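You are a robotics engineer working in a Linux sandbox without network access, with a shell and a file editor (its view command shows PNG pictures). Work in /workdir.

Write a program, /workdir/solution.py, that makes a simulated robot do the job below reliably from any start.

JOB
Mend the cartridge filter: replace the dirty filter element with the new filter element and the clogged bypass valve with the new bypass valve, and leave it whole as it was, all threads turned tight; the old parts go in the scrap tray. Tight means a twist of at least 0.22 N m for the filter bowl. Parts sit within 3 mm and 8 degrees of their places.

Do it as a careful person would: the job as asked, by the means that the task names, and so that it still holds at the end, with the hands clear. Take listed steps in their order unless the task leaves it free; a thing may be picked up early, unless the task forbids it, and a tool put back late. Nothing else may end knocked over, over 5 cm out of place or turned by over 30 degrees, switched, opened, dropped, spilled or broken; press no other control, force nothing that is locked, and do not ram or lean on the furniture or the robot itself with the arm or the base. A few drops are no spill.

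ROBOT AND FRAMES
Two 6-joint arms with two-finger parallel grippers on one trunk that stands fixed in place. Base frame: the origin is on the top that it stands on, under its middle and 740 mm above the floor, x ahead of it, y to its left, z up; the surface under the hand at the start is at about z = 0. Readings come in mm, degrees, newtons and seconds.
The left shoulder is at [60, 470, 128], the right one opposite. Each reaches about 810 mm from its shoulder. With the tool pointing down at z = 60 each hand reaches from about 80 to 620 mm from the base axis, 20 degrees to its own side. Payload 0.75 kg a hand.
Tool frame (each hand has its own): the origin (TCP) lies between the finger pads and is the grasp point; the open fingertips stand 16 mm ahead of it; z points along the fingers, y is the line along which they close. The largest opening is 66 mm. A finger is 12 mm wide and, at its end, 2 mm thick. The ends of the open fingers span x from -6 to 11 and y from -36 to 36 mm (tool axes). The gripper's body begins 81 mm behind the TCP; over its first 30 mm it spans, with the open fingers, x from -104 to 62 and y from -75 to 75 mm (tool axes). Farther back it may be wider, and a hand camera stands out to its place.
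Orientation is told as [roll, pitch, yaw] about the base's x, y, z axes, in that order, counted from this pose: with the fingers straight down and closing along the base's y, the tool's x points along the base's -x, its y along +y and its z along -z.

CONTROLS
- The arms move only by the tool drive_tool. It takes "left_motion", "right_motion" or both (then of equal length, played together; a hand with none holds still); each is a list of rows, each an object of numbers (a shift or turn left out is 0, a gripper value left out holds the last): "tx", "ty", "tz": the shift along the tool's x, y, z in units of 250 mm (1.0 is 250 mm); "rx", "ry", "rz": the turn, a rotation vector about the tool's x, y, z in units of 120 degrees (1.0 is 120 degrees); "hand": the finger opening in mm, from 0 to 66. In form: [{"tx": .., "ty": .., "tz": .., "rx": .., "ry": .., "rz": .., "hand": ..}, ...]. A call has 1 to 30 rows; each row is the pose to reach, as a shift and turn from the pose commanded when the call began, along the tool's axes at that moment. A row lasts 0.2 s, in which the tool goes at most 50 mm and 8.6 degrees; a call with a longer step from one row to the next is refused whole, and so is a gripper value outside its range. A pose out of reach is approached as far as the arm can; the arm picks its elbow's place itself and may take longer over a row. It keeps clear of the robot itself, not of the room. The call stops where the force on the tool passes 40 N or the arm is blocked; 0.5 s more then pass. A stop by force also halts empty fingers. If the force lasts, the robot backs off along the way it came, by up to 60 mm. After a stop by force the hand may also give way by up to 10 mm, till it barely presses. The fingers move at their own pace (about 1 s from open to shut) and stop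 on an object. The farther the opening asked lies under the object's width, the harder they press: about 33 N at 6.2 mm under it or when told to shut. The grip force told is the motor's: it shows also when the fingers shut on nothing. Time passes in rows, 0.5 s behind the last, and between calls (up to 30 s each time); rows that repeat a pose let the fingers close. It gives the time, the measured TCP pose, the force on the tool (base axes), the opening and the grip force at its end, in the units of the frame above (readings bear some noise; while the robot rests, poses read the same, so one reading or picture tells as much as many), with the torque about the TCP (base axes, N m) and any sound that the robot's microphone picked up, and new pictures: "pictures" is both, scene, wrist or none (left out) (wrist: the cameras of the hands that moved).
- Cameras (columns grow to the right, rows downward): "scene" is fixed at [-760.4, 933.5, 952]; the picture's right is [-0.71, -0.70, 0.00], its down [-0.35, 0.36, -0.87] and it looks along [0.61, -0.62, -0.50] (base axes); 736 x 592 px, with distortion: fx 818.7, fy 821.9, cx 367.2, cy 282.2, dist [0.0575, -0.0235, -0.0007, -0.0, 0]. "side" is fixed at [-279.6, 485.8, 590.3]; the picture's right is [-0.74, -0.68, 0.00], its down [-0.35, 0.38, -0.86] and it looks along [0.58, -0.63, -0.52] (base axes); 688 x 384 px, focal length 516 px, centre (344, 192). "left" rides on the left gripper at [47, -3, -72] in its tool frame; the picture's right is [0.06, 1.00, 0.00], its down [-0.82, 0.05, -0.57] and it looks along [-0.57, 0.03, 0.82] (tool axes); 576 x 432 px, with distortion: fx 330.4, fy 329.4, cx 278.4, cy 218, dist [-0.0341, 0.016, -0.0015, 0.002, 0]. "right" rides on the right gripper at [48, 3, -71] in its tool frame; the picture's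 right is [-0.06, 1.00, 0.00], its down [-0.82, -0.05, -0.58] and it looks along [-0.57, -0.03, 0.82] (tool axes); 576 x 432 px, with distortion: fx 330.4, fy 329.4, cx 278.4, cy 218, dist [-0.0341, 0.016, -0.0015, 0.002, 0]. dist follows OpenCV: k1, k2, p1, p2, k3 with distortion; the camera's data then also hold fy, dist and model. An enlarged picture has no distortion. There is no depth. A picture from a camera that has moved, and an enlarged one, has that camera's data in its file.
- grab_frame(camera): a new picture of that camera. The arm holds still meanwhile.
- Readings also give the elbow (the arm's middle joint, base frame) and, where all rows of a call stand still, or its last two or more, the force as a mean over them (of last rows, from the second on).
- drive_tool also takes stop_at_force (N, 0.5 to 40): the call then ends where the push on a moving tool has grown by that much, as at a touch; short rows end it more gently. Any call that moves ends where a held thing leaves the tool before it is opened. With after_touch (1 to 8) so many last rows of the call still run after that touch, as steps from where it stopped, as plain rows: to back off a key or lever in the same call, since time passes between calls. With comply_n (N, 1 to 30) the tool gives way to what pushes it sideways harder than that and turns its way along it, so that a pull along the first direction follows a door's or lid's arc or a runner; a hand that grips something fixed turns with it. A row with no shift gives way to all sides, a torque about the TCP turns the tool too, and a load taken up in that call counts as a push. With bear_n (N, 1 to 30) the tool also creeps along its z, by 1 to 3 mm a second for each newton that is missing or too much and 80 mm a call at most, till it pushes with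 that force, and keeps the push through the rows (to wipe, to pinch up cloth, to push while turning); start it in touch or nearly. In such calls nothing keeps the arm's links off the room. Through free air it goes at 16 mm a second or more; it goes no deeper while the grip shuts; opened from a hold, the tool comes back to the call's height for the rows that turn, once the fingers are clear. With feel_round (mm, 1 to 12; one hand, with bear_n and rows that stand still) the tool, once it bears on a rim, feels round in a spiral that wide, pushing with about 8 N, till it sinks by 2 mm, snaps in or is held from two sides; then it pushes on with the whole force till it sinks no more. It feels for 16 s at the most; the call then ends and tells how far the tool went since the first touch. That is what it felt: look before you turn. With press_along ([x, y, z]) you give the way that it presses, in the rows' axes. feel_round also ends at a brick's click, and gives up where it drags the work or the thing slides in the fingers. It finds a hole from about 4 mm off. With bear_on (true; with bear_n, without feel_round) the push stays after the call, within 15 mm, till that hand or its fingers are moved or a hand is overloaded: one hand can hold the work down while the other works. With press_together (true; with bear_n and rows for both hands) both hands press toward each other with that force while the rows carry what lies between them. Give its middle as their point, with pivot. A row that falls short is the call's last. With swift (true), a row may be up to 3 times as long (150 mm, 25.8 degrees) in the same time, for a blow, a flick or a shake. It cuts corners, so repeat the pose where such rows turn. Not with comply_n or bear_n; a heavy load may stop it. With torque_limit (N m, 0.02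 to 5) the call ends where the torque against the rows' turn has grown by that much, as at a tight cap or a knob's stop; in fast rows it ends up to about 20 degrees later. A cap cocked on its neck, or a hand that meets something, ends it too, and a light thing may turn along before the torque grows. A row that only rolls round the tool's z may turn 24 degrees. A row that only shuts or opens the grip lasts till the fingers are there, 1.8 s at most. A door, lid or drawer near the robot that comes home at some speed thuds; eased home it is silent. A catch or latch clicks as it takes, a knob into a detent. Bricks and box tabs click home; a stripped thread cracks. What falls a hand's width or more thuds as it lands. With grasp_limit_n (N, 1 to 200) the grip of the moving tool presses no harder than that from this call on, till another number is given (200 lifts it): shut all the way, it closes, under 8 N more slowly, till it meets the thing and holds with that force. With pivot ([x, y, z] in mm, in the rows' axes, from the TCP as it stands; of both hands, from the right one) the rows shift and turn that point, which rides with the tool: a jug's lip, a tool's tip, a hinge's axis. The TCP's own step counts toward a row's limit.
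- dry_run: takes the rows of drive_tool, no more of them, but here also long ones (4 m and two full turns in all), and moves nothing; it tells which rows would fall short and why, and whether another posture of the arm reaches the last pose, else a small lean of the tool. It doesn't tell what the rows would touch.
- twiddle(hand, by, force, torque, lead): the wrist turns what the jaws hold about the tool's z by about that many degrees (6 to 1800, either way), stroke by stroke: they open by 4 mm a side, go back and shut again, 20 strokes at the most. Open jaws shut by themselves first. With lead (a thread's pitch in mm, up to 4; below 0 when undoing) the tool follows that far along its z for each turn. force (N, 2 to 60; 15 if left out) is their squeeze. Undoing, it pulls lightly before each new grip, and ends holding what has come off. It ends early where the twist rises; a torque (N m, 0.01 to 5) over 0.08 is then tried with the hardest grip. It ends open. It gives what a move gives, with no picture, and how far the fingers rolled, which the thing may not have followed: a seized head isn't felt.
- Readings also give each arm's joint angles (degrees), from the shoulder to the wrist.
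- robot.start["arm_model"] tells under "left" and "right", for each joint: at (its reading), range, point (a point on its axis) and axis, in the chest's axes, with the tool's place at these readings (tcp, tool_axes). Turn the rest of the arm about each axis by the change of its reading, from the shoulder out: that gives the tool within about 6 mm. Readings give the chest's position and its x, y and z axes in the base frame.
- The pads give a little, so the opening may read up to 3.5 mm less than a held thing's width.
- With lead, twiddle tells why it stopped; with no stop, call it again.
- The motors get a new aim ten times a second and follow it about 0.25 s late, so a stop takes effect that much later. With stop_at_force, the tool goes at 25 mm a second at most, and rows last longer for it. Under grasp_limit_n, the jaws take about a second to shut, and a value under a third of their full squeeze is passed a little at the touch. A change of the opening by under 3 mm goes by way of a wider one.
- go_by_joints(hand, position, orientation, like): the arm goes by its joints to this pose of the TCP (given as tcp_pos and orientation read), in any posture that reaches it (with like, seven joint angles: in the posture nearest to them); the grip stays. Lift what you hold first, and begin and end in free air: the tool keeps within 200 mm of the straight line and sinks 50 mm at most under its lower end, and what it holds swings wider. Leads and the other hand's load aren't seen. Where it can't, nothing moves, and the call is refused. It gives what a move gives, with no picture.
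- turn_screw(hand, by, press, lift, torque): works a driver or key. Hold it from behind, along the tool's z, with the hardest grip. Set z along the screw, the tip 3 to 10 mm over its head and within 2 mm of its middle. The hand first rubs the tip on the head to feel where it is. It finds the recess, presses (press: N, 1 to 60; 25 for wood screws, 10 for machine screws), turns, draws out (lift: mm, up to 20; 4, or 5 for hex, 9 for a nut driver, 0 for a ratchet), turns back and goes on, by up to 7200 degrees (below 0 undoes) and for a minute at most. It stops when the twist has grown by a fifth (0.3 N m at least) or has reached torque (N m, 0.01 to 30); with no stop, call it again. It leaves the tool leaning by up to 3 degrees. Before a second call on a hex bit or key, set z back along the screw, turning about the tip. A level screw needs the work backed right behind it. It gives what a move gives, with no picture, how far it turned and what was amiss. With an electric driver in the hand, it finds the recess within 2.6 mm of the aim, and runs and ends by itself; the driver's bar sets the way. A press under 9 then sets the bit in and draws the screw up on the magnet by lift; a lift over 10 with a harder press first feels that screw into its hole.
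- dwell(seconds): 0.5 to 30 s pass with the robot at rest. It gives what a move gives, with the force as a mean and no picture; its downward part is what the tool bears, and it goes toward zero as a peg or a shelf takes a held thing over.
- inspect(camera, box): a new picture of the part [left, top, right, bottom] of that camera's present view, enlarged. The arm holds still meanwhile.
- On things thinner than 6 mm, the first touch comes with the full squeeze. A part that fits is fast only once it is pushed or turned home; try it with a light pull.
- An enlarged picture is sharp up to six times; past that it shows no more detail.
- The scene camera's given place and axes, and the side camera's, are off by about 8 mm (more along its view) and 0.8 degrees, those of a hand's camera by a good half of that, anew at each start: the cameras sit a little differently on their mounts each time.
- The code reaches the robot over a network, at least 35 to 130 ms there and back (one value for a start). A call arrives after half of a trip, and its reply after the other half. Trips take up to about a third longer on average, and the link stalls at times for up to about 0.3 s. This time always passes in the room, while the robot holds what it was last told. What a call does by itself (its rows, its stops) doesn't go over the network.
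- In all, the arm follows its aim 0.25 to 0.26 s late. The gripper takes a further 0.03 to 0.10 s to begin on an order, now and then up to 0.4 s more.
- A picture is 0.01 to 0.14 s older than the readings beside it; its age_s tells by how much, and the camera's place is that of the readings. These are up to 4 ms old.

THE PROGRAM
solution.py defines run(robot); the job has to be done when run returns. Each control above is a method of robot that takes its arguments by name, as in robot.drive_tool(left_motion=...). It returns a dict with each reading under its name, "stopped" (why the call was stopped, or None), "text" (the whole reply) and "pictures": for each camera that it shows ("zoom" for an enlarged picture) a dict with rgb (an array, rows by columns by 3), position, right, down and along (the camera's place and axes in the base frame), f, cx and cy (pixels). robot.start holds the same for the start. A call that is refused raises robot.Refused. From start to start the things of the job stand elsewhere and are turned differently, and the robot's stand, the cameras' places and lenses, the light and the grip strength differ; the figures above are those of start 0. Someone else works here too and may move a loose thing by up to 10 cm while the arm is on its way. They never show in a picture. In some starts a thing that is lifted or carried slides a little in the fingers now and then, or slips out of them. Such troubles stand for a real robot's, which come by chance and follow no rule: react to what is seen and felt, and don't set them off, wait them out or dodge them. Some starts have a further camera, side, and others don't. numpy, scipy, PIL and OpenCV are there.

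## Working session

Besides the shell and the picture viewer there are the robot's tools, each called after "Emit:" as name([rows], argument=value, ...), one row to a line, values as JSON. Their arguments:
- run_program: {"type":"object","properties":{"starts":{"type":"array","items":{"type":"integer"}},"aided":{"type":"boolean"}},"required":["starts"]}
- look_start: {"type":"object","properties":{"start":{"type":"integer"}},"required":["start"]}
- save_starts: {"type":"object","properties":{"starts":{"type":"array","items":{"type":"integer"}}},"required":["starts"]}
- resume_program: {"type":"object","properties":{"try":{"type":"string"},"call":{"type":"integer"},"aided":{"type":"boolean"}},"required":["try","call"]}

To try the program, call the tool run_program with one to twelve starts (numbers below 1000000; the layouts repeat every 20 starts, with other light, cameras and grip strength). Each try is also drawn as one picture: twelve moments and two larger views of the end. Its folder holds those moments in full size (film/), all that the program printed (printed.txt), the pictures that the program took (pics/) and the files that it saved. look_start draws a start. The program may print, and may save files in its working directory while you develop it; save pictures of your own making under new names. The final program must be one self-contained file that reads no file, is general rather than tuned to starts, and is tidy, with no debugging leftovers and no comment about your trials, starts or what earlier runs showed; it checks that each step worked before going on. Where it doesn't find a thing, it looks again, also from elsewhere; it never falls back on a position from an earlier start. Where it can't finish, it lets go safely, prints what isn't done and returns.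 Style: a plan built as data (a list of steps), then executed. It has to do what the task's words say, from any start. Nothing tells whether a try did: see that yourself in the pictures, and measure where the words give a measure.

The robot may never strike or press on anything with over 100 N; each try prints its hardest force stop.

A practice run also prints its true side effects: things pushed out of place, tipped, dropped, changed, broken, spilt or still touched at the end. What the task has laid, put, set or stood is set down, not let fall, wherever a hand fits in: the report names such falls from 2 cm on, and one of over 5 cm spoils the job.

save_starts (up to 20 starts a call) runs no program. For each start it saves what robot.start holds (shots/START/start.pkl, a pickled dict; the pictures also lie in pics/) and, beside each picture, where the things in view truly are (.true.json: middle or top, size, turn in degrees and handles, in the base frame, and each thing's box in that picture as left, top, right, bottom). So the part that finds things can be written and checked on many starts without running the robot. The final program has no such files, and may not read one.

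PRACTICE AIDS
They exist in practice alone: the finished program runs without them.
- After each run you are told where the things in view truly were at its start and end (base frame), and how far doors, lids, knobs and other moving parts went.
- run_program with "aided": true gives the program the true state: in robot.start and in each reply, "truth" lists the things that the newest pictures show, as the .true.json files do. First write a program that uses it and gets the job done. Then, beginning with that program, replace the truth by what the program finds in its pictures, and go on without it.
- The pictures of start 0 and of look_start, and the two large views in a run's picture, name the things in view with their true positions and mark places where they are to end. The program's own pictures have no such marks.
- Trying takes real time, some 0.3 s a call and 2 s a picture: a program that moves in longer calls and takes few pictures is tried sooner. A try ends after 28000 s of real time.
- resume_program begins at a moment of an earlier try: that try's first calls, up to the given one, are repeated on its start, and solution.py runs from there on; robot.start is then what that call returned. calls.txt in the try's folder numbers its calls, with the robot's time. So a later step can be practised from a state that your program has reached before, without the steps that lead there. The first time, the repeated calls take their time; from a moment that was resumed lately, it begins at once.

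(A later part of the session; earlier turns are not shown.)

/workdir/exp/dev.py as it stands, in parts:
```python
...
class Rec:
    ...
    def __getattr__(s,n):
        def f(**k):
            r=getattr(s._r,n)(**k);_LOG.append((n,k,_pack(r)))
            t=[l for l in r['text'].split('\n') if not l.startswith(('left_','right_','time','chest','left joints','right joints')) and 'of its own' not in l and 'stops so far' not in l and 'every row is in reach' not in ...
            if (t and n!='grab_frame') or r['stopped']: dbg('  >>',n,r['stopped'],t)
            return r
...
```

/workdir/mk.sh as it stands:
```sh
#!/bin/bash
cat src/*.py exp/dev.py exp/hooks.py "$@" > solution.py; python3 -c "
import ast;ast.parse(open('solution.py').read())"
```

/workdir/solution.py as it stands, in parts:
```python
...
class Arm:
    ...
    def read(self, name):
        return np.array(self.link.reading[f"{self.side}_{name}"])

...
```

```bash
cd /workdir; cat src/50_bench.py src/60_cell.py
```

```text
# ---------------------------------------------------------------------------
# The bench as a map of heights
# ---------------------------------------------------------------------------

CELL = 2.0
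EXTENT = np.array([480, 720])
GROUND = lattice((EXTENT[0], CELL), (EXTENT[1], CELL), (0, 1)).reshape(EXTENT[0] + 1, EXTENT[1] + 1, 3)


def cells_of(points):
    index = ((points[..., :2] + EXTENT) / CELL).round().astype(int).clip(0, EXTENT)
    return index[..., 0], index[..., 1]


def heights_of(bodies):
    heights = np.zeros(GROUND.shape[:2], np.float32)
    for solids, frame in bodies:
        for solid in solids:
            if not solid.hollow:
                box = tuple(slice(index.min(), index.max() + 1) for index in cells_of(carry(frame, solid.corners)))
                heights[box] = np.maximum(heights[box], solid.roof(frame, GROUND[box][..., :2]))
    return heights


def depth_in(mask):
    """Each cell's distance from the edge of a region."""
    return CELL * cv2.distanceTransform(mask.astype(np.uint8), cv2.DIST_L2, 5).clip(0, 1000)


def without_specks(mask, radius):
    return cv2.morphologyEx(mask.astype(np.uint8), cv2.MORPH_OPEN, disc(radius)) > 0


class Bench:
    """Where the bench was seen bare. Everything else that is no known thing counts as a heap."""

    def __init__(self):
        self.votes = np.zeros(GROUND.shape[:2], int)

    def note(self, view):
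        votes = without_specks(view.shows("bench"), 2).astype(int) - view.shows("pale")
        votes[[0, -1]] = votes[:, [0, -1]] = 0
        steep = np.linalg.norm(GROUND - view.eye, axis=2) < 1.6 * view.eye[2]
        self.votes += steep * votes[view.pixels_of(GROUND)]

    def explain(self, solids, frame):
        """The ground under and round a known thing holds nothing else."""
        near = depth_in(heights_of([(solids, frame)]) == 0) < 12
        self.votes[near] = np.maximum(self.votes[near], 100)

    def doubt(self, place, radius):
        self.votes[np.linalg.norm((GROUND - place)[..., :2], axis=2) < radius] = 0

    def heaps(self):
        """Their likely heights: the wider, the higher. Gaps in what stands at the back count as filled."""
        covered = without_specks(~without_specks(self.votes > 0, 2), 5)
        backdrop = np.logical_and.accumulate(covered[::-1])[::-1].astype(np.uint8)
        depth = depth_in(covered | cv2.morphologyEx(backdrop, cv2.MORPH_CLOSE, np.ones((1, 141))))
        return np.where(depth > 0, np.minimum(15 + 1.5 * depth, 250), 0).astype(np.float32)


class Obstacles:
    """The known things and the heaps. Something thin and tall may stick out of a heap anywhere."""

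    MARGINS = (1, 4, 8, 14, 20, 30)
    BLOCKED, BRUSHING, RISKY = -5, 0.05, 2
    TALL = 130

    def __init__(self, known, heaps):
        self.heights = heights = np.maximum(known, heaps)
        self.risky_below = self.TALL * (depth_in(heaps == 0) < 6)
        grown = [cv2.dilate(heights, disc(max(1, margin / CELL))) + margin for margin in self.MARGINS]
        self.shells = np.stack([cv2.erode(heights, disc(1)) - 1, *grown], -1)

    def encloses(self, points):
        return bool(np.any(points[:, 2] < self.heights[cells_of(points)]))

    def room(self, tool, points):
        """The clearance of each of a tool's points. Those far back from the fingertips count as larger."""
        placed = carry(tool, points)
        cells = cells_of(placed)
        passed = (placed[:, 2:] > self.shells[cells]).sum(1)
        room = np.r_[self.BLOCKED, self.BRUSHING, self.MARGINS][passed] - np.clip(-points[:, 2] / 10, 0, 7)
        return np.where(placed[:, 2] < self.risky_below[cells], np.minimum(room, self.RISKY), room)

    def spots(self, level, radius, dislike):
        """Costs and places of flat spots at a level, with room for a thing of this radius."""
        space = depth_in(abs(self.heights - level) < 1.5)
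        cost = np.where(space > radius + 6, 30 / np.clip(space - radius, 6, 60) + dislike, np.inf)
        while np.isfinite(cost.min()):
            cell = np.unravel_index(cost.argmin(), cost.shape)
            yield cost[cell], GROUND[cell] + Z * level
            cost[np.linalg.norm(GROUND - GROUND[cell], axis=2) < (25 if level else 70)] = np.inf


# ---------------------------------------------------------------------------
# Getting about and looking
# ---------------------------------------------------------------------------

def outlooks():
    """Ways for a hand to look at something: (cost, direction from it to the camera, the hand's rotation)."""
    rays = {(-0.33, 0, 1): 0, (-0.45, 0, 1): 0.2, (-0.25, 0.5, 1): 1, (-0.25, -0.5, 1): 1}
    round_about = range(0, 360, 45)
    for zenith, azimuth, yaw, ray in itertools.product((12, 27, 42), round_about, round_about, rays):
        direction = spin(Z * azimuth * DEG) @ spin(Y * zenith * DEG) @ Z
        turn = spin(Z * yaw * DEG) @ POINTING_DOWN
        turn = swing(turn @ ray, -direction) @ turn
        yield rays[ray] + abs(zenith - 27) / 30 + angle_between(turn[:, 2], -Z) ** 2, direction, turn


@dataclass
class Load:
    """What the working hand holds."""
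    thing: Thing
    grip: Grip
    hold: np.ndarray  # the thing's pose in the tool frame
    resting: np.ndarray  # the hand's pose at which the thing rests on its place; None once it is lifted clear
    is_askew: bool = False  # it has to be set down and taken anew


class Workplace:
    """What is known of the bench, and the two arms, of which one works while the other rests."""

    def __init__(self, robot):
        link = Link(robot)
        self.arms = [Arm(link, side) for side in SIDES]
        self.arm, self.load = self.arms[0], None
        self.things = {name: Thing(name, *looks) for name, looks in THINGS.items()}
        self.bench = Bench()
        self.outlooks = [np.array(column) for column in zip(*outlooks())]
        self.chance = np.random.default_rng(0)

    def bodies(self, *without):
        return [(t.shape.solids, t.pose) for t in self.things.values() if t.pose is not None and t not in without]

    def obstacles(self, *without):
        mast = ([drum(55, 0, 600)], self.arm.model.stand)
        bodies = self.bodies(*without, self.load and self.load.thing)
        return Obstacles(heights_of([mast, *bodies]), self.bench.heaps())

    def outline(self, slide=15):
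        """Points over the working hand and its load, also where the load may slide to, in the tool frame."""
        if not self.load:
            return hand_points(OPEN)
        corners = self.load.thing.shape.corners
        body = carry(self.load.hold, np.vstack([corners * (share, share, 1) for share in (1, 0.5)]))
        return np.vstack([hand_points(self.arm.gap), body, body - slide * self.arm.tool[2, :3]])

    def travel(self, arm, goal):
        """Take a hand to a pose, after the other has gone to rest: by the lowest roomy way, else by a high one."""
        if arm is not self.arm:
            self.travel(self.arm, self.arm.rest)
            self.arm = arm
        obstacles, points, start = self.obstacles(), self.outline(), arm.tool
        pivot = self.load.hold[:3, 3] if self.load else np.zeros(3)

        def is_clear(first, last, need):
            first, last = arm.model.joints(first), arm.model.joints(last)
            return all(arm.linkage.allows(q, passing=True) and obstacles.room(arm.model.tool(q), points).min() >= need
                       for q in [first, *arm.arc(first, last)])
        heights = np.arange(min(start[2, 3], goal[2, 3]), max(start[2, 3], goal[2, 3], 340) + 20, 20)
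        detours = [], [arm.rest]
        for need, detour, height in (*itertools.product((12, 4), detours, heights),
                                     *itertools.product((0.5,), detours, heights[::-1])):
            ends = [arm.raised(t, height - t[2, 3], pivot) if height > t[2, 3] else t for t in (start, goal)]
            way = [ends[0], *detour, ends[1]]
            if all(t is not None for t in ends) and all(is_clear(a, b, need) for a, b in zip(way, way[1:])):
                if way[0] is not start:
                    arm.go(way[0], stride=20)
                arm.go(*way[1:], hand=None if self.load else OPEN)
                if way[-1] is not goal:
                    arm.go(goal, stride=20)
                return
        raise OutOfReach(f"there is no clear way for the {arm.side} hand")

    def snap(self):
        """A picture from the working hand. It also corrects that arm's calibration and adds to the map."""
        model, head = self.arm.model, self.things[FILTER_HEAD]
        view, q = self.arm.picture()
        if self.load:
            self.load.thing.pose = model.tool(q) @ self.load.hold
        if head.pose is None:
            return view
        solids, others, doubt = head.shape.solids, self.bodies(head), model.doubt(q)
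        unsure = np.trace(doubt[:3, :3]) > 4 ** 2
        start = hunt(view, solids, head.pose, others) if unsure else head.pose
        fit = fit_edges([view], solids, head.pose, 4 * doubt, others, (8, 6, 4, 3, 2, 2), start)
        if fit.matched > 0.7 and fit.count > 110:
            model.learn(lambda values: model.camera(q, values), view, fit)
            self.arm.place_view(view, q)
        elif unsure:
            return view
        self.bench.note(view)
        return view

    def look_at(self, place, radius, thing=None, arm=None, unlike=()):
        """Take a picture of a place from a free and unblocked spot that differs from the views given."""
        probes = place + 0.7 * radius * unit(lattice((1, 1), (1, 1), (0, 1)))
        obstacles, points = self.obstacles(), self.outline()
        costs, directions, turns = self.outlooks
        costs = costs + self.chance.uniform(0, 0.3, len(costs)) + 30 * bool(self.load) * (1 + turns[:, 2, 2])

        def turn_from(turn):
            return Rotation.from_matrix(turn.T @ turns).magnitude()
        for view in unlike:
            costs = costs + 3 * np.exp(6 * (directions @ unit(view.eye - place) - 1))
            costs = costs + 1.5 * np.exp(-turn_from(view.blockers[0][1][:3, :3]) ** 2)
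        choices = []
        for hand in [arm or self.arm] if arm or self.load else self.arms:
            now = hand.tool
            for step, farther in enumerate((1, 1.2, 1.45, 1.75, 2.1)):
                spots = place + (130 + 2 * radius) * farther * directions - turns @ hand.model.told_mount[:3, 3]
                total = (costs + 0.6 * step + 0.3 * turn_from(now[:3, :3]) + (hand is not self.arm)
                         + np.linalg.norm(spots - now[:3, 3], axis=1) / 600)
                choices += [(cost, hand, turn, spot) for cost, turn, spot in zip(total, turns, spots)]
        screens = [(solids, frame) for solids, frame in self.bodies(thing, self.load and self.load.thing)
                   if length((frame[:3, 3] - place)[:2]) > 5]
        best = (np.inf, None, None)
        for cost, hand, turn, spot in sorted(choices, key=lambda choice: choice[0]):
            if cost > best[0] - 0.3:
                break
            tool = pose(turn, spot)
            if hand.reaches(tool) and obstacles.room(tool, points).min() >= 20:
                trial = copy.copy(hand.view)
                hand.place_view(trial, hand.model.joints(tool), hand.gap if self.load else OPEN)
                held = [(self.load.thing.shape.solids, tool @ self.load.hold)] if self.load else []
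                cost += 6 * (1 - trial.sees(probes, screens + held).mean())
                best = min(best, (cost, hand, tool), key=lambda choice: choice[0])
        if best[1] is None:
            raise OutOfReach("no hand gets a view of that place")
        self.travel(*best[1:])
        return self.snap()

    def search(self, thing, views, propped=False):
        """Likenesses and poses of what may be the thing, the best first. It can be in nothing but the filter."""
        others = self.bodies(thing)
        heights = heights_of(others)
        in_front = carry(inverse(self.arm.model.stand), GROUND)[..., 0] > -70
        odds = 1.0 * (in_front & ((heights < 45) | (np.linalg.norm(GROUND, axis=2) < 30)))
        if self.things[FILTER_HEAD].pose is not None:
            odds *= np.maximum(1 - self.bench.heaps() / (60 + 2 * thing.shape.radius), 0)
        if thing.pose is not None:
            odds /= 1 + (np.linalg.norm(GROUND - thing.middle, axis=2) / 200) ** 2
        places = likely_places(thing, views, others, (GROUND + heights[..., None] * Z)[::3, ::3], odds[::3, ::3])
        results = []
        for place in itertools.islice(places, 2 if propped else 5):
            score, frame = best_pose_near(thing, views, others, place, propped)
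            middle = carry(frame, thing.shape.middle)
            if middle[2] > heights[cells_of(middle)] or length(middle[:2]) < 25 - thing.shape.radius / 3:
                results.append((score, frame))
        return sorted(results, key=lambda result: -result[0])

    def sweep(self, near):
        """Wide views of the bench in front of the robot, beginning near a place."""
        places = carry(self.arm.model.stand, lattice((200, 200), (480, 160), (0, 1)) + 220 * X)
        for place in sorted(places, key=lambda p: length(p - near)):
            try:
                view = self.look_at(place, 95)
            except OutOfReach:
                continue
            yield view

    def settled(self, thing, views, frame, guess):
        """A fitted pose, stood exactly upright on what is under it if it nearly is so."""
        shape, others = thing.shape, self.bodies(thing)
        if shape.round and shape.radius * np.sin(tilt_of(frame)) > 2.7:
            return frame
        frame = plumb(frame, shape.middle)
        foot, guessed = (carry(f, shape.corners)[:, 2].min() for f in (frame, guess))
        under = heights_of(others)[cells_of(frame[:3, 3])]
        level = next((z for z in (under, guessed) if abs(z - foot) < 3), foot) if shape.round else 0
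        doubt = spread((3, 3, 0.01), (0.01, 0.01, 0.01 if shape.round else 2))
        return fit_edges(views, shape.solids, shift(Z * (level - foot)) @ frame, doubt, others, (4, 3, 2)).pose

    def examine(self, thing, guess, leads=2):
        """Look at a guessed pose from two sides. If the thing is there or near, note its pose and give the views."""
        shape, views = thing.shape, []
        middle = carry(guess, shape.middle)
        known, thing.pose = thing.pose, guess
        try:
            while len(views) < 2:
                views.append(self.look_at(middle, shape.radius, thing, self.arm if views else None, views))
        except OutOfReach:
            return None
        finally:
            thing.pose = known
        results = [refine(thing, views, guess, self.bodies(thing))]
        for good_enough, propped in ((0.72, False), (0.55, True)):
            if max(score for score, _ in results) < good_enough:
                results += self.search(thing, views, propped)
        results = [(score, length(carry(frame, shape.middle) - middle), frame) for score, frame in results]
        score, away, frame = max(results, key=lambda result: result[0] - np.sqrt(result[1]) / 60)
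        if away < 25 and score > 0.55:
            thing.pose = self.settled(thing, views, frame, guess)
            self.bench.explain(shape.solids, thing.pose)
            return views
        return self.examine(thing, frame, leads=leads - 1) if score > 0.35 and leads else None

    def locate(self, thing):
        """Find a thing: where it was last, else anywhere on the bench. Gives two close views of it."""
        views = thing.pose is not None and self.examine(thing, thing.pose)
        if views:
            return views
        tried = []
        for view in self.sweep(np.zeros(3) if thing.pose is None else thing.middle):
            for score, frame in self.search(thing, [view])[:2]:
                middle = carry(frame, thing.shape.middle)
                if score > 0.35 + 0.15 * sum(length(middle - place) < 20 + thing.shape.radius for place in tried):
                    tried.append(middle)
                    views = self.examine(thing, frame)
                    if views:
                        return views
        raise Missing(f"the {thing.name} is nowhere to be seen")

    def find_filter(self):
        """Find the filter, make its frame the common one, and calibrate both arms on pictures of it."""
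        head = self.things[FILTER_HEAD]
        head.pose, self.bench = None, Bench()
        for arm in self.arms:
            arm.model = Calibration(arm.linkage, arm.model.told_mount)
            arm.find_fingers()
            arm.go(arm.rest, hand=OPEN)
        leads = (refine(head, [view], hunt(view, head.shape.solids, frame), [])
                 for view in self.sweep(self.chance.normal(280 * X, 30))
                 for score, frame in self.search(head, [view])[:1] if score > 0.35)
        frame = next((frame for score, frame in leads if score > 0.7), None)
        if frame is None:
            raise Trouble("the filter is nowhere to be seen")
        head.pose = np.eye(4)
        self.bench.explain(head.shape.solids, head.pose)
        first, second = sorted(self.arms, key=lambda arm: arm is not self.arm)
        first.model.guessed_stand = inverse(shift(-Z * frame[2, 3]) @ plumb(frame))
        self.snap()
        self.calibrate(first)
        second.model.guessed_stand = first.model.stand
        self.calibrate(second)

    def calibrate(self, arm):
        views = []
        while len(arm.model.sightings) < 8 or not arm.model.knows_fingers:
            if len(views) > len(arm.model.sightings) + 3 or len(views) > 12:
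                raise Trouble(f"the {arm.side} hand's camera doesn't make out the filter and the fingers")
            views.append(self.look_at(20 * Z, 80, self.things[FILTER_HEAD], arm, views))
            if not arm.model.knows_fingers:
                arm.find_fingers()

    def survey(self, wanted, others):
        """Map the bench round the filter, and find the things that the job needs and others that stand there."""
        ring = [spin(Z * angle * DEG) @ X * (150, 220, 0) for angle in range(0, 360, 40)]
        ring.sort(key=lambda place: length(place - self.arm.rest[:3, 3]))
        views = [self.look_at(place, 90) for place in ring]
        for name in sorted((*wanted, *others), key=lambda n: -self.things[n].shape.radius):
            thing = self.things[name]
            score, frame = next(iter(self.search(thing, views)), (0, None))
            if score > 0.55:
                thing.pose = self.settled(thing, views, frame, frame)
                self.bench.explain(thing.shape.solids, thing.pose)
        for name in wanted:
            if self.things[name].pose is None:
                self.locate(self.things[name])
```

```bash
cd /workdir; cat src/40_arm.py src/35_things.py
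```

```text
# ---------------------------------------------------------------------------
# The arms. All poses outside Linkage are in the filter's frame: its origin is
# on the bench under the filter's axis.
# ---------------------------------------------------------------------------

SIDES = ("left", "right")


class Trouble(Exception):
    """A step did not work out."""


class OutOfReach(Trouble):
    """No hand can get where it would have to be."""


class Missing(Trouble):
    """A thing was not found anywhere on the bench."""


class Linkage:
    """An arm as its motors know it: waist, shoulder, elbow, forearm roll, wrist pitch, wrist roll."""

    LOW = np.array([-150, -70, 24, -100, 18, -140]) * DEG
    HIGH = np.array([150, 76, 150, 100, 119, 140]) * DEG
    SLACK = np.array([5, 2, 12, 10, 5, 35]) * DEG

    def __init__(self, model, chest):
        points = np.array(model["point"]) + chest
        tool = pose(np.array(model["tool_axes"]).T, model["tcp"] + chest)
        self.shoulder = points[1]
        self.upper, self.fore = length(points[3] - points[1]), length(points[5] - points[3])
        self.hand = length(tool[:3, 3] - points[5])

    def chain(self, q):
        """Elbow, wrist and tool pose."""
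        turn = spin(Z * q[0]) @ spin(Y * q[1])
        elbow = self.shoulder + turn[:, 2] * self.upper
        turn = turn @ spin(Y * q[2])
        wrist = elbow + turn[:, 2] * self.fore
        turn = turn @ spin(Z * q[3]) @ spin(Y * q[4]) @ spin(Z * q[5])
        return elbow, wrist, pose(turn, wrist + turn[:, 2] * self.hand)

    def tool(self, q):
        return self.chain(q)[2]

    def joints(self, tool):
        """Joint angles for a pose; out of reach, the elbow comes out straight."""
        wrist = tool[:3, 3] - tool[:3, 2] * self.hand - self.shoulder
        cosine = (wrist @ wrist - self.upper ** 2 - self.fore ** 2) / (2 * self.upper * self.fore)
        elbow = np.arccos(np.clip(cosine, -1, 1))
        waist = np.arctan2(wrist[1], wrist[0])
        shoulder = (np.arctan2(np.hypot(*wrist[:2]), wrist[2])
                    - np.arctan2(self.fore * np.sin(elbow), self.upper + self.fore * np.cos(elbow)))
        rest = (spin(Z * waist) @ spin(Y * (shoulder + elbow))).T @ tool[:3, :3]
        return np.array([waist, shoulder, elbow, np.arctan2(rest[1, 2], rest[0, 2]),
                         np.arccos(np.clip(rest[2, 2], -1, 1)), np.arctan2(rest[2, 1], -rest[2, 0])])

    def allows(self, q, passing=False):
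        """Whether the joints are in range, and the hand's camera box stays off the forearm."""
        high = self.HIGH - np.eye(6)[4] * 18 * DEG * max(0, -np.cos(q[5]))
        return bool(np.all((q > self.LOW - passing * self.SLACK) & (q < high + passing * self.SLACK)))


def told_tool(reading, side):
    turn = Rotation.from_euler("xyz", reading[f"{side}_orientation"], degrees=True).as_matrix()
    return pose(turn @ POINTING_DOWN, reading[f"{side}_tcp_pos"])


class Calibration:
    """Where one arm's hand and camera truly are, learnt from pictures of the fingers and the filter.

    The unknowns: six joint offsets, the shoulder's pose, and the camera's seat on the hand.
    """

    DOUBT = np.r_[np.array([0.1, 1, 1, 5, 2.5, 5]) * DEG, 40, 40, 5, np.array([0.6, 0.6, 5]) * DEG,
                  5, 5, 5, np.full(3, 0.4 * DEG)]
    SCATTER = spread(0.3, 0.08)

    def __init__(self, linkage, told_mount):
        self.linkage, self.told_mount = linkage, told_mount
        self.guessed_stand = np.eye(4)
        self.values = np.zeros(len(self.DOUBT))
        self.covariance = np.diag(self.DOUBT ** 2)
        self.sightings, self.knows_fingers = [], False

    def base(self, values):
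        shoulder = self.linkage.shoulder
        return self.guessed_stand @ shift(shoulder) @ nudge(values[6:12]) @ shift(-shoulder)

    @property
    def stand(self):
        return self.base(self.values)

    def mount(self, values):
        return self.told_mount @ nudge(values[12:])

    def camera(self, q, values):
        return self.base(values) @ self.linkage.tool(q + values[:6]) @ self.mount(values)

    def tool(self, q):
        return self.base(self.values) @ self.linkage.tool(q + self.values[:6])

    def joints(self, tool):
        return self.linkage.joints(inverse(self.base(self.values)) @ tool) - self.values[:6]

    def doubt(self, q):
        """The covariance of the filter's pose as the camera would see it at these joints."""
        camera = self.camera(q, self.values)
        _, gain = slopes(lambda v: offset(np.eye(4), camera @ inverse(self.camera(q, v))), self.values)
        return gain @ self.covariance @ gain.T + self.SCATTER

    def learn(self, camera, view, fit):
        """Add a sighting. camera(values) is the camera's pose in the frame of the thing seen."""
        damping = np.linalg.inv(np.linalg.cholesky(np.eye(6) + fit.gain @ self.SCATTER @ fit.gain.T))
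        seen = inverse(view.pose) @ fit.pose
        self.sightings.append(lambda v: damping @ (fit.gain @ offset(seen, inverse(camera(v))) + fit.misfit))
        for _ in range(3):
            normal, pull = np.diag(self.DOUBT ** -2), self.values / self.DOUBT ** 2
            for sighting in self.sightings:
                misfit, gain = slopes(sighting, self.values)
                weight = 1 if sighting is self.sightings[-1] else 1 / (1 + misfit @ misfit / 25)
                normal, pull = normal + weight * gain.T @ gain, pull + weight * gain.T @ misfit
            self.covariance = np.linalg.inv(normal)
            self.values = self.values - self.covariance @ pull


class Link:
    """The robot, and its newest readings."""

    def __init__(self, robot):
        self.robot, self.reading = robot, dict(robot.start)

    def call(self, control, **arguments):
        try:
            reply = getattr(self.robot, control)(**arguments)
        except self.robot.Refused as refusal:
            raise Trouble(f"{control} was refused: {refusal}") from refusal
        self.reading.update(reply)
        return reply


class Arm:
    """Moves one hand along straight lines to true poses, making up for the joints' friction."""

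    DEAD_BAND = np.array([0.15, 0.58, 0.27, 0.12, 0.2, 0.1]) * DEG

    def __init__(self, link, side):
        start = link.robot.start
        self.link, self.side = link, side
        self.linkage = Linkage(start["arm_model"][side], np.array(start["chest position"]))
        self.view = View(start["pictures"][side])
        self.model = Calibration(self.linkage, inverse(told_tool(start, side)) @ self.view.told)
        self.aim, self.aim_doubt = self.q - self.sag(self.q), 25.0
        self.bench_tones = []

    @staticmethod
    def sag(q):
        forearm = np.sin(q[1] + q[2])
        return np.array([0, np.sin(q[1]) + 0.6 * forearm, 0.45 * forearm, 0, 0, 0]) * DEG

    def read(self, name):
        return np.array(self.link.reading[f"{self.side}_{name}"])

    @property
    def q(self):
        return self.linkage.joints(told_tool(self.link.reading, self.side))

    @property
    def tool(self):
        return self.model.tool(self.q)

    @property
    def gap(self):
        return float(self.read("finger_gap"))

    def reaches(self, tool):
        return self.linkage.allows(self.model.joints(tool))

    def raised(self, tool, rise, pivot=np.zeros(3), most=30):
        """The pose moved up, and leant toward the shoulder about a point of the tool as far as the reach demands."""
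        tool = shift(Z * rise) @ tool
        pivot = carry(tool, pivot)
        axis = unit(np.cross(Z, carry(self.model.stand, self.linkage.shoulder) - pivot))
        leant = turned_about(pivot, np.arange(0, most + 1, 2)[:, None] * DEG * axis) @ tool
        return next(filter(self.reaches, leant), None)

    @property
    def rest(self):
        """A high pose in front of the shoulder, out of the other arm's way."""
        return self.model.stand @ pose(POINTING_DOWN, self.linkage.shoulder * (1, 0.95, 0) + (200, 0, 295))

    def line(self, start, end, stride):
        """Joint angles at even steps along a straight line."""
        step = offset(start, end)
        shares = np.linspace(0, 1, int(length(step[:3]) / stride) + 2)[1:]
        return [self.model.joints(start @ nudge(share * step)) for share in shares]

    def arc(self, first, last):
        """Even steps from one set of joint angles to another, each short enough for a row."""
        count = 1
        while True:
            path = np.linspace(first, last, count + 1)
            tools = [self.linkage.tool(q) for q in path]
            steps = [offset(a, b) for a, b in zip(tools, tools[1:])]
            longest = max(max(length(step[:3]) / 25, length(step[3:]) / (6 * DEG)) for step in steps)
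            if longest <= 1:
                return list(path[1:])
            count = int(count * longest) + 1

    def drive(self, aims, hand=None, **options):
        """Send joint aims as rows, and keep track of the commanded pose. Gives the reason of a stop, or None."""
        start = self.linkage.tool(self.aim)
        steps = [offset(start, self.linkage.tool(aim)) / np.repeat([250, 120 * DEG], 3) for aim in aims[:30]]
        rows = [dict(zip(("tx", "ty", "tz", "rx", "ry", "rz"), step.round(7).tolist())) for step in steps]
        if hand is not None:
            rows[0]["hand"] = float(hand)
        stopped = self.link.call("drive_tool", **{f"{self.side}_motion": rows}, **options)["stopped"]
        if stopped or "bear_n" in options:
            self.aim, self.aim_doubt = self.q, 25.0
            return stopped
        self.aim = aims[len(rows) - 1]
        return self.drive(aims[30:], **options) if aims[30:] else None

    def follow(self, path, touching=False, **options):
        """Drive through joint angles. Each joint's aim leads it by its dead band, in the way that it turns."""
        previous = self.q
        lead, aims = self.aim + self.sag(previous) - previous, []
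        self.aim_doubt += 0.15 + (length((path[-1] - previous)[:5]) / (6 * DEG)) ** 2
        for q in path:
            lead = np.clip(np.clip(lead, -self.DEAD_BAND, self.DEAD_BAND) + 10 * (q - previous),
                           -self.DEAD_BAND, self.DEAD_BAND)
            aims.append(q + lead - self.sag(q))
            previous = q
        stopped = self.drive(self.arc(self.aim, aims[0]) + aims[1:], **options)
        if not stopped and not touching:
            self.aim_doubt /= self.aim_doubt + 1
            self.aim = self.aim + self.aim_doubt * np.clip(self.q - previous, -1.5 * DEG, 1.5 * DEG)
        return stopped

    def move(self, *tools, stride=np.inf, **options):
        """Go through the poses and ease into the last: straight, in steps of `stride`, or else by the joints."""
        corners = [self.q] + [q for a, b in zip([self.tool, *tools], tools) for q in self.line(a, b, stride)]
        path = [self.q] + [q for first, last in zip(corners, corners[1:]) for q in self.arc(first, last)]
        ending = [path[-1] + share * (path[-2] - path[-1]) for share in (0.4, 0.1, 0, 0)]
        return self.follow(path[1:-1] + ending, **options)

    def settle(self, tool, across=0.7, height=1.2, tries=6):
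        """Correct the hand's pose in free air until it is read within the tolerances."""
        push = self.read("wrist_force")[2]
        for _ in range(tries):
            miss = tool[:3, 3] - self.tool[:3, 3]
            if (length(miss[:2]) < across and abs(miss[2]) < height) or self.read("wrist_force")[2] > push + 14:
                break
            self.move(tool)

    def go(self, *tools, **options):
        """Move, and check that the hand got there."""
        for way in (tools, tools[-1:]):
            stopped = self.move(*way, **options)
            miss = offset(self.tool, tools[-1])
            if stopped or length(miss[:3]) > 30:
                break
            if length(miss[:3]) < 12 and length(miss[3:]) < 5 * DEG:
                return
        raise Trouble(stopped or f"the {self.side} hand fell short")

    def grip(self, opening, **options):
        """Set the fingers, with the arm slack where it stands."""
        self.drive([self.q - self.sag(self.q)], **options)
        self.drive([self.aim], opening, **options)

    def roll(self, angle, step=20 * DEG, **options):
        turns = np.linspace(0, angle, int(abs(angle) / step) + 2)[1:]
        return self.drive([self.aim + np.r_[np.zeros(5), turn] for turn in turns], **options)

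    def place_view(self, view, q, gap=None):
        view.pose = self.model.camera(q, self.model.values)
        view.blockers = [(finger_shape(gap or self.gap), self.model.tool(q))]

    def picture(self):
        """A view from the hand's camera, and the joint angles at which it was taken."""
        view = View(self.link.call("grab_frame", camera=self.side)["pictures"][self.side])
        q = self.linkage.joints(view.told @ inverse(self.model.told_mount))
        self.place_view(view, q)
        self.bench_tones += [tone for tone in [view.commonest_tone()] if tone is not None]
        view.bench_tone = np.median(self.bench_tones or view.tones.reshape(-1, 3), 0)
        self.view = view
        return view, q

    def find_fingers(self):
        """Learn the camera's seat on the hand from the fingers' outlines."""
        view = copy.copy(self.picture()[0])
        view.pose, view.blockers = self.model.told_mount, []
        fingers = finger_shape(self.gap)
        start = best_trial(view, fingers, np.eye(4), np.array([shift(s) for s in lattice((14, 1), (14, 1), (16, 2))]))
        fit = fit_edges([view], fingers, start, spread(3, 0.5))
        if fit.matched > 0.7:
            self.model.learn(self.model.mount, view, fit)
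            self.model.knows_fingers = True


# ---------------------------------------------------------------------------
# Things, and finding them in pictures
# ---------------------------------------------------------------------------

@dataclass(eq=False)
class Thing:
    """Something on the bench, and its pose as last seen."""
    name: str
    shape: Shape
    telltales: list
    other_colours: list
    pose: np.ndarray = None
    has_fallen: bool = False

    @property
    def middle(self):
        return carry(self.pose, self.shape.middle)

    @property
    def tilt(self):
        tilt = tilt_of(self.pose)
        return min(tilt, np.pi - tilt) if self.shape.reversible else tilt


def likely_places(thing, views, others, places, odds):
    """Of places with given odds, those that show a patch of the thing's colour, the likeliest first."""
    shape, places, odds = thing.shape, places[odds > 0], odds[odds > 0]
    probes = places + Z * min(shape.middle[2], 30)
    votes, voters = np.zeros(len(places)), np.ones(len(places))
    for view in views:
        size = 0.125 * shape.radius * view.f / view.eye[2]
        patches = cv2.resize(view.shows(*thing.telltales).astype(np.float32), None, None, 0.25, 0.25, cv2.INTER_AREA)
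        patches = cv2.resize(blur(patches, size) - 0.8 * blur(patches, 2 * size), tuple(view.size))
        seen = view.holds(view.project(probes))
        seen[seen] = view.sees(probes[seen], others, margin=4)
        votes += seen * patches[view.pixels_of(probes)]
        voters += seen
    votes *= odds / voters
    least = max(0.001, 0.1 * votes.max())
    while votes.max() > least:
        place = places[votes.argmax()]
        votes[np.linalg.norm((places - place)[:, :2], axis=1) < 1.3 * shape.radius] = 0
        yield place


def trial_poses(thing, views, others, place, propped):
    """The thing's best pose near a place for each attitude, the best of them first."""
    shape = thing.shape
    span = min(shape.radius, 45)
    lifts = np.arange(0, place[2] + (20 if propped else 8), 4) if shape.round else [0]
    moves = np.array([shift((x, y, z)) for x, y in lattice(*[(span, min(span / 8, 3.5))] * 2) for z in lifts])
    masks = [blur(view.shows(*thing.telltales, *thing.other_colours), 1.5) for view in views]
    results = []
    for attitude in shape.attitudes(15 if shape.round else 6, propped):
        frame = shape.resting(place * (1, 1, 0), *attitude)
        support = sum(view.support(shape.solids, shift(Z * lifts[-1]) @ frame, moves @ frame, others, mask)
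                      for view, mask in zip(views, masks))
        results.append((support.max(), moves[support.argmax()] @ frame))
    return [frame for _, frame in sorted(results, key=lambda result: -result[0])]


def likeness(thing, view, frame, others):
    """How much one picture looks like the thing in about this pose, from 0 to 1; None if it is out of sight."""
    solids, distance = thing.shape.solids, length(view.eye - frame[:3, 3])
    fit = fit_edges([view], solids, frame, spread(0.5, 0.3), others, (3, 2))
    if fit.count < 0.8 * thing.shape.radius * view.f / distance:
        return None
    inside = carry(fit.pose, np.vstack([s.middle + share * (s.corners - s.middle)
                                        for s in solids if s.lines for share in (0.6, 0.85)]))
    inside = inside[view.sees(inside, others, margin=0)]
    coloured = view.shows(*thing.telltales, *thing.other_colours)[view.pixels_of(inside)].sum() / max(len(inside), 1)
    body = [(solids, fit.pose)]
    border = view.cover(body, 6) & ~view.cover([*body, *others, *view.blockers], 3)
    spilt = view.shows(*thing.telltales)[border].sum() / max(border.sum(), 1)
    return fit.matched * min(1.0, coloured / 0.7) * (1 - spilt) * min(1.0, 420 / distance)


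def refine(thing, views, frame, others):
    """Fit a pose to the pictures. Gives its likeness and the pose."""
    shape = thing.shape
    doubt = spread(5, (6, 6, 0.01 if shape.round else 4))
    frame = fit_edges(views, shape.solids, frame, doubt, others).pose
    scores = [score for score in (likeness(thing, view, frame, others) for view in views) if score is not None]
    return sum(scores) / max(len(scores), min(len(views), 2)), frame


def seen_hold(shape, view, tool, hold, others):
    """A held part's pose in the tool frame, as a picture shows it. It may have slid down or, less likely, turned."""
    starts = [(abs(slide) / 400, shift(-slide * Z) @ tool @ hold) for slide in range(-2, 19, 2)]
    slides = np.array([shift(slide) for slide in lattice((10, 1), (0, 1), (15, 1))])
    for turned in turned_about(PINCH, lattice((0, 1), (40, 4), (0, 1)) * DEG) @ hold:
        starts.append((0.17, best_trial(view, shape.solids, tool @ turned, tool @ slides @ turned, others)))
    best = (0.2, tool @ hold)
    for doubt, start in starts:
        fit = fit_edges([view], shape.solids, start, spread((2, 0.3, 2), (0.3, 0.6, 0.01)), others)
        best = max(best, (fit.sharpness * fit.count / (fit.count + 20) - doubt, fit.pose), key=lambda r: r[0])
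    expected, seen = (carry(frame, shape.middle) for frame in (tool @ hold, best[1]))
    sight = unit(expected - view.eye)
    unsure_depth = np.clip((seen - expected) @ sight, -1, 1) * (length(seen - expected) < 4)
    return inverse(tool) @ shift(-unsure_depth * sight) @ best[1]


def best_pose_near(thing, views, others, place, propped):
    """Likeness and pose of what looks most like the thing near a place, in the pictures that show it best."""
    around = place + thing.shape.middle + 0.6 * thing.shape.radius * lattice((1, 1), (1, 1), (0, 1))
    shown = {view: view.sees(around, others).mean() for view in views}
    best = sorted((v for v in views if shown[v] > 0.3), key=lambda v: length(v.eye - place) / shown[v] ** 2)[:3]
    trials = trial_poses(thing, best, others, place, propped)[:8 if thing.shape.round else 2] if best else []
    return max((refine(thing, best, frame, others) for frame in trials), key=lambda r: r[0], default=(0, shift(place)))
```

```bash
cd /workdir; python3 - <<'E'
s=open('exp/dev.py').read()
s=s.replace("        def f(**k):\n","        def f(**k):\n            if len(_LOG)>1500: raise RuntimeError('dev cap')\n")
open('exp/dev.py','w').write(s)
E
for d in runs/042_*; do echo $d $(wc -l < $d/calls.txt) $(grep STEP $d/dbg.txt | tail -1); done; ./mk.sh; tail -5 solution.py; cat sm.py; cat exp/end.py
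```

```text
runs/042_start5040 425 [419] STEP stand_clear () t 1275.6 real 2144
runs/042_start5041 451 [450] STEP stand_clear () t 1018.7 real 1348
runs/042_start5042 451 [449] STEP stand_clear () t 1233.9 real 2169
runs/042_start5043 657 [656] STEP stand_clear () t 1525.0 real 1935
runs/042_start5045 467 [466] STEP stand_clear () t 1232.2 real 1636
runs/042_start5047 460 [459] STEP stand_clear () t 1049.8 real 1253
runs/042_start5049 169 [167] STEP stand_clear () t 450.0 real 627
runs/042_start5052 498 [496] STEP stand_clear () t 1137.4 real 1345
runs/042_start5056 1020 [1017] STEP stand_clear () t 6008.6 real 13086
runs/042_start5058 527 [525] STEP stand_clear () t 1614.1 real 2889
    try: _run(Rec(robot))
    except Exception: dbg(traceback.format_exc()[-1500:]);print('CRASH')
    finally:
        if not globals().get('REPLAY'):
            dump();m=_M[0];cv2.imwrite('map.png',np.sqrt(m.obstacles().heights.clip(0,250)*260).astype(np.uint8)[::-1,::-1])
# short summary of the last n runs: only the unusual lines
import sys,glob,os,re
n=int(sys.argv[1]) if len(sys.argv)>1 else 1
def nums(s): return [float(x) for x in re.findall(r'-?\d+\.?\d*',s)]
for d in sorted(glob.glob('runs/*_start*'),key=lambda d:(d.split('_')[0],os.path.getmtime(d)))[-n:]:
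    if not os.path.exists(d+'/dbg.txt'): continue
    print('==',d);L=open(d+'/dbg.txt').read().split('\n');out=[];step=''
    for l in L:
        l=re.sub(r' +',' ',l).replace('[ ','[').replace('. ',' ').replace('.]',']').replace(' filter','').replace(' bypass','').replace("'",'');w=l.split(' ')+['','']
        e=[nums(x) for x in re.findall(r'ERR \[(.*?)\]',l)];big=any(max(map(abs,x))>2.4 for x in e);show=True
        if w[1]=='STEP': step=w[2];show=step=='stand_clear'
        elif w[1]=='search': show=step not in('find_filter','survey') or (nums(l)+[0])[1]<0.75
        elif w[1]=='examine': show=big or 'False' in l or nums(l.split('best')[1])[0]<0.68 or 'tilt 0' not in l
        elif w[1]=='leg': show=('Surface 0' in l and 'bowl' not in l) or abs(nums(l)[1])>15
        elif w[1]=='pinch': x=nums(l.split('seen')[1]);show=('None' in l or x[0]<0.6 or max(map(abs,x[1:]))>15)
        elif w[1]=='hold': show=big or max(map(abs,nums(l)[1:7]))>3
        elif w[1]=='let_go': show=step=='tighten' or max(map(abs,nums(l)[6:9]))>20
        elif w[1]=='stroke': show=max(map(abs,nums(l)[3:6]))>15
        elif w[1]=='>>': show=not(step=='tighten' and 'torque' in l) and 'left the tool' not in l;l=l if 'sank' not in l else w[0]+' sank'
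        l=re.sub(r'(<module>, |run, |attempt, |; the commanded pose is now the measured one)','',l)
        if show and l: out.append(l[:int(os.environ.get('W',170))])
    m=int(os.environ.get('M',25));print('\n'.join(out if len(out)<=m else out[:m-3]+['...']+out[-3:]))
# final true state of aided runs, relative to the filter axis
import pickle,glob,sys,numpy as np
for d in sorted(glob.glob(sys.argv[1])):
    L=pickle.load(open(d+'/log.pkl','rb'));T={}
    for i,(n,k,r) in enumerate(L):
        for t in r.get('truth') or []:
            if 'centre' in t: T.setdefault('0'+t['name'],t);T[t['name']]=dict(t,i=i)
    o=np.array(T['0filter bowl']['centre'])*(1,1,0)
    print(d[5:],len(L),*[f"{n.split()[0][:3]}{n.split()[-1][0].upper()}{(T[n]['centre']-o).astype(int)}t{T[n]['tilt']}@{T[n]['i']}" for n in('filter bowl','new filter element','new bypass valve','dirty filter element','clogged bypass valve') if n in T],open(d+'/printed.txt').read()[:110])
```

```bash
cd /workdir; sed -i "s/if len(_LOG)>1500: raise RuntimeError('dev cap')/if _time.time()-_T0>3000: raise RuntimeError('dev cap')/" exp/dev.py; grep -n "dev cap" exp/dev.py; ./mk.sh; grep -c "FORCED" solution.py; ls runs | tail -3
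```

```text
14:            if _time.time()-_T0>3000: raise RuntimeError('dev cap')
0
042_start5052
042_start5056
042_start5058
```

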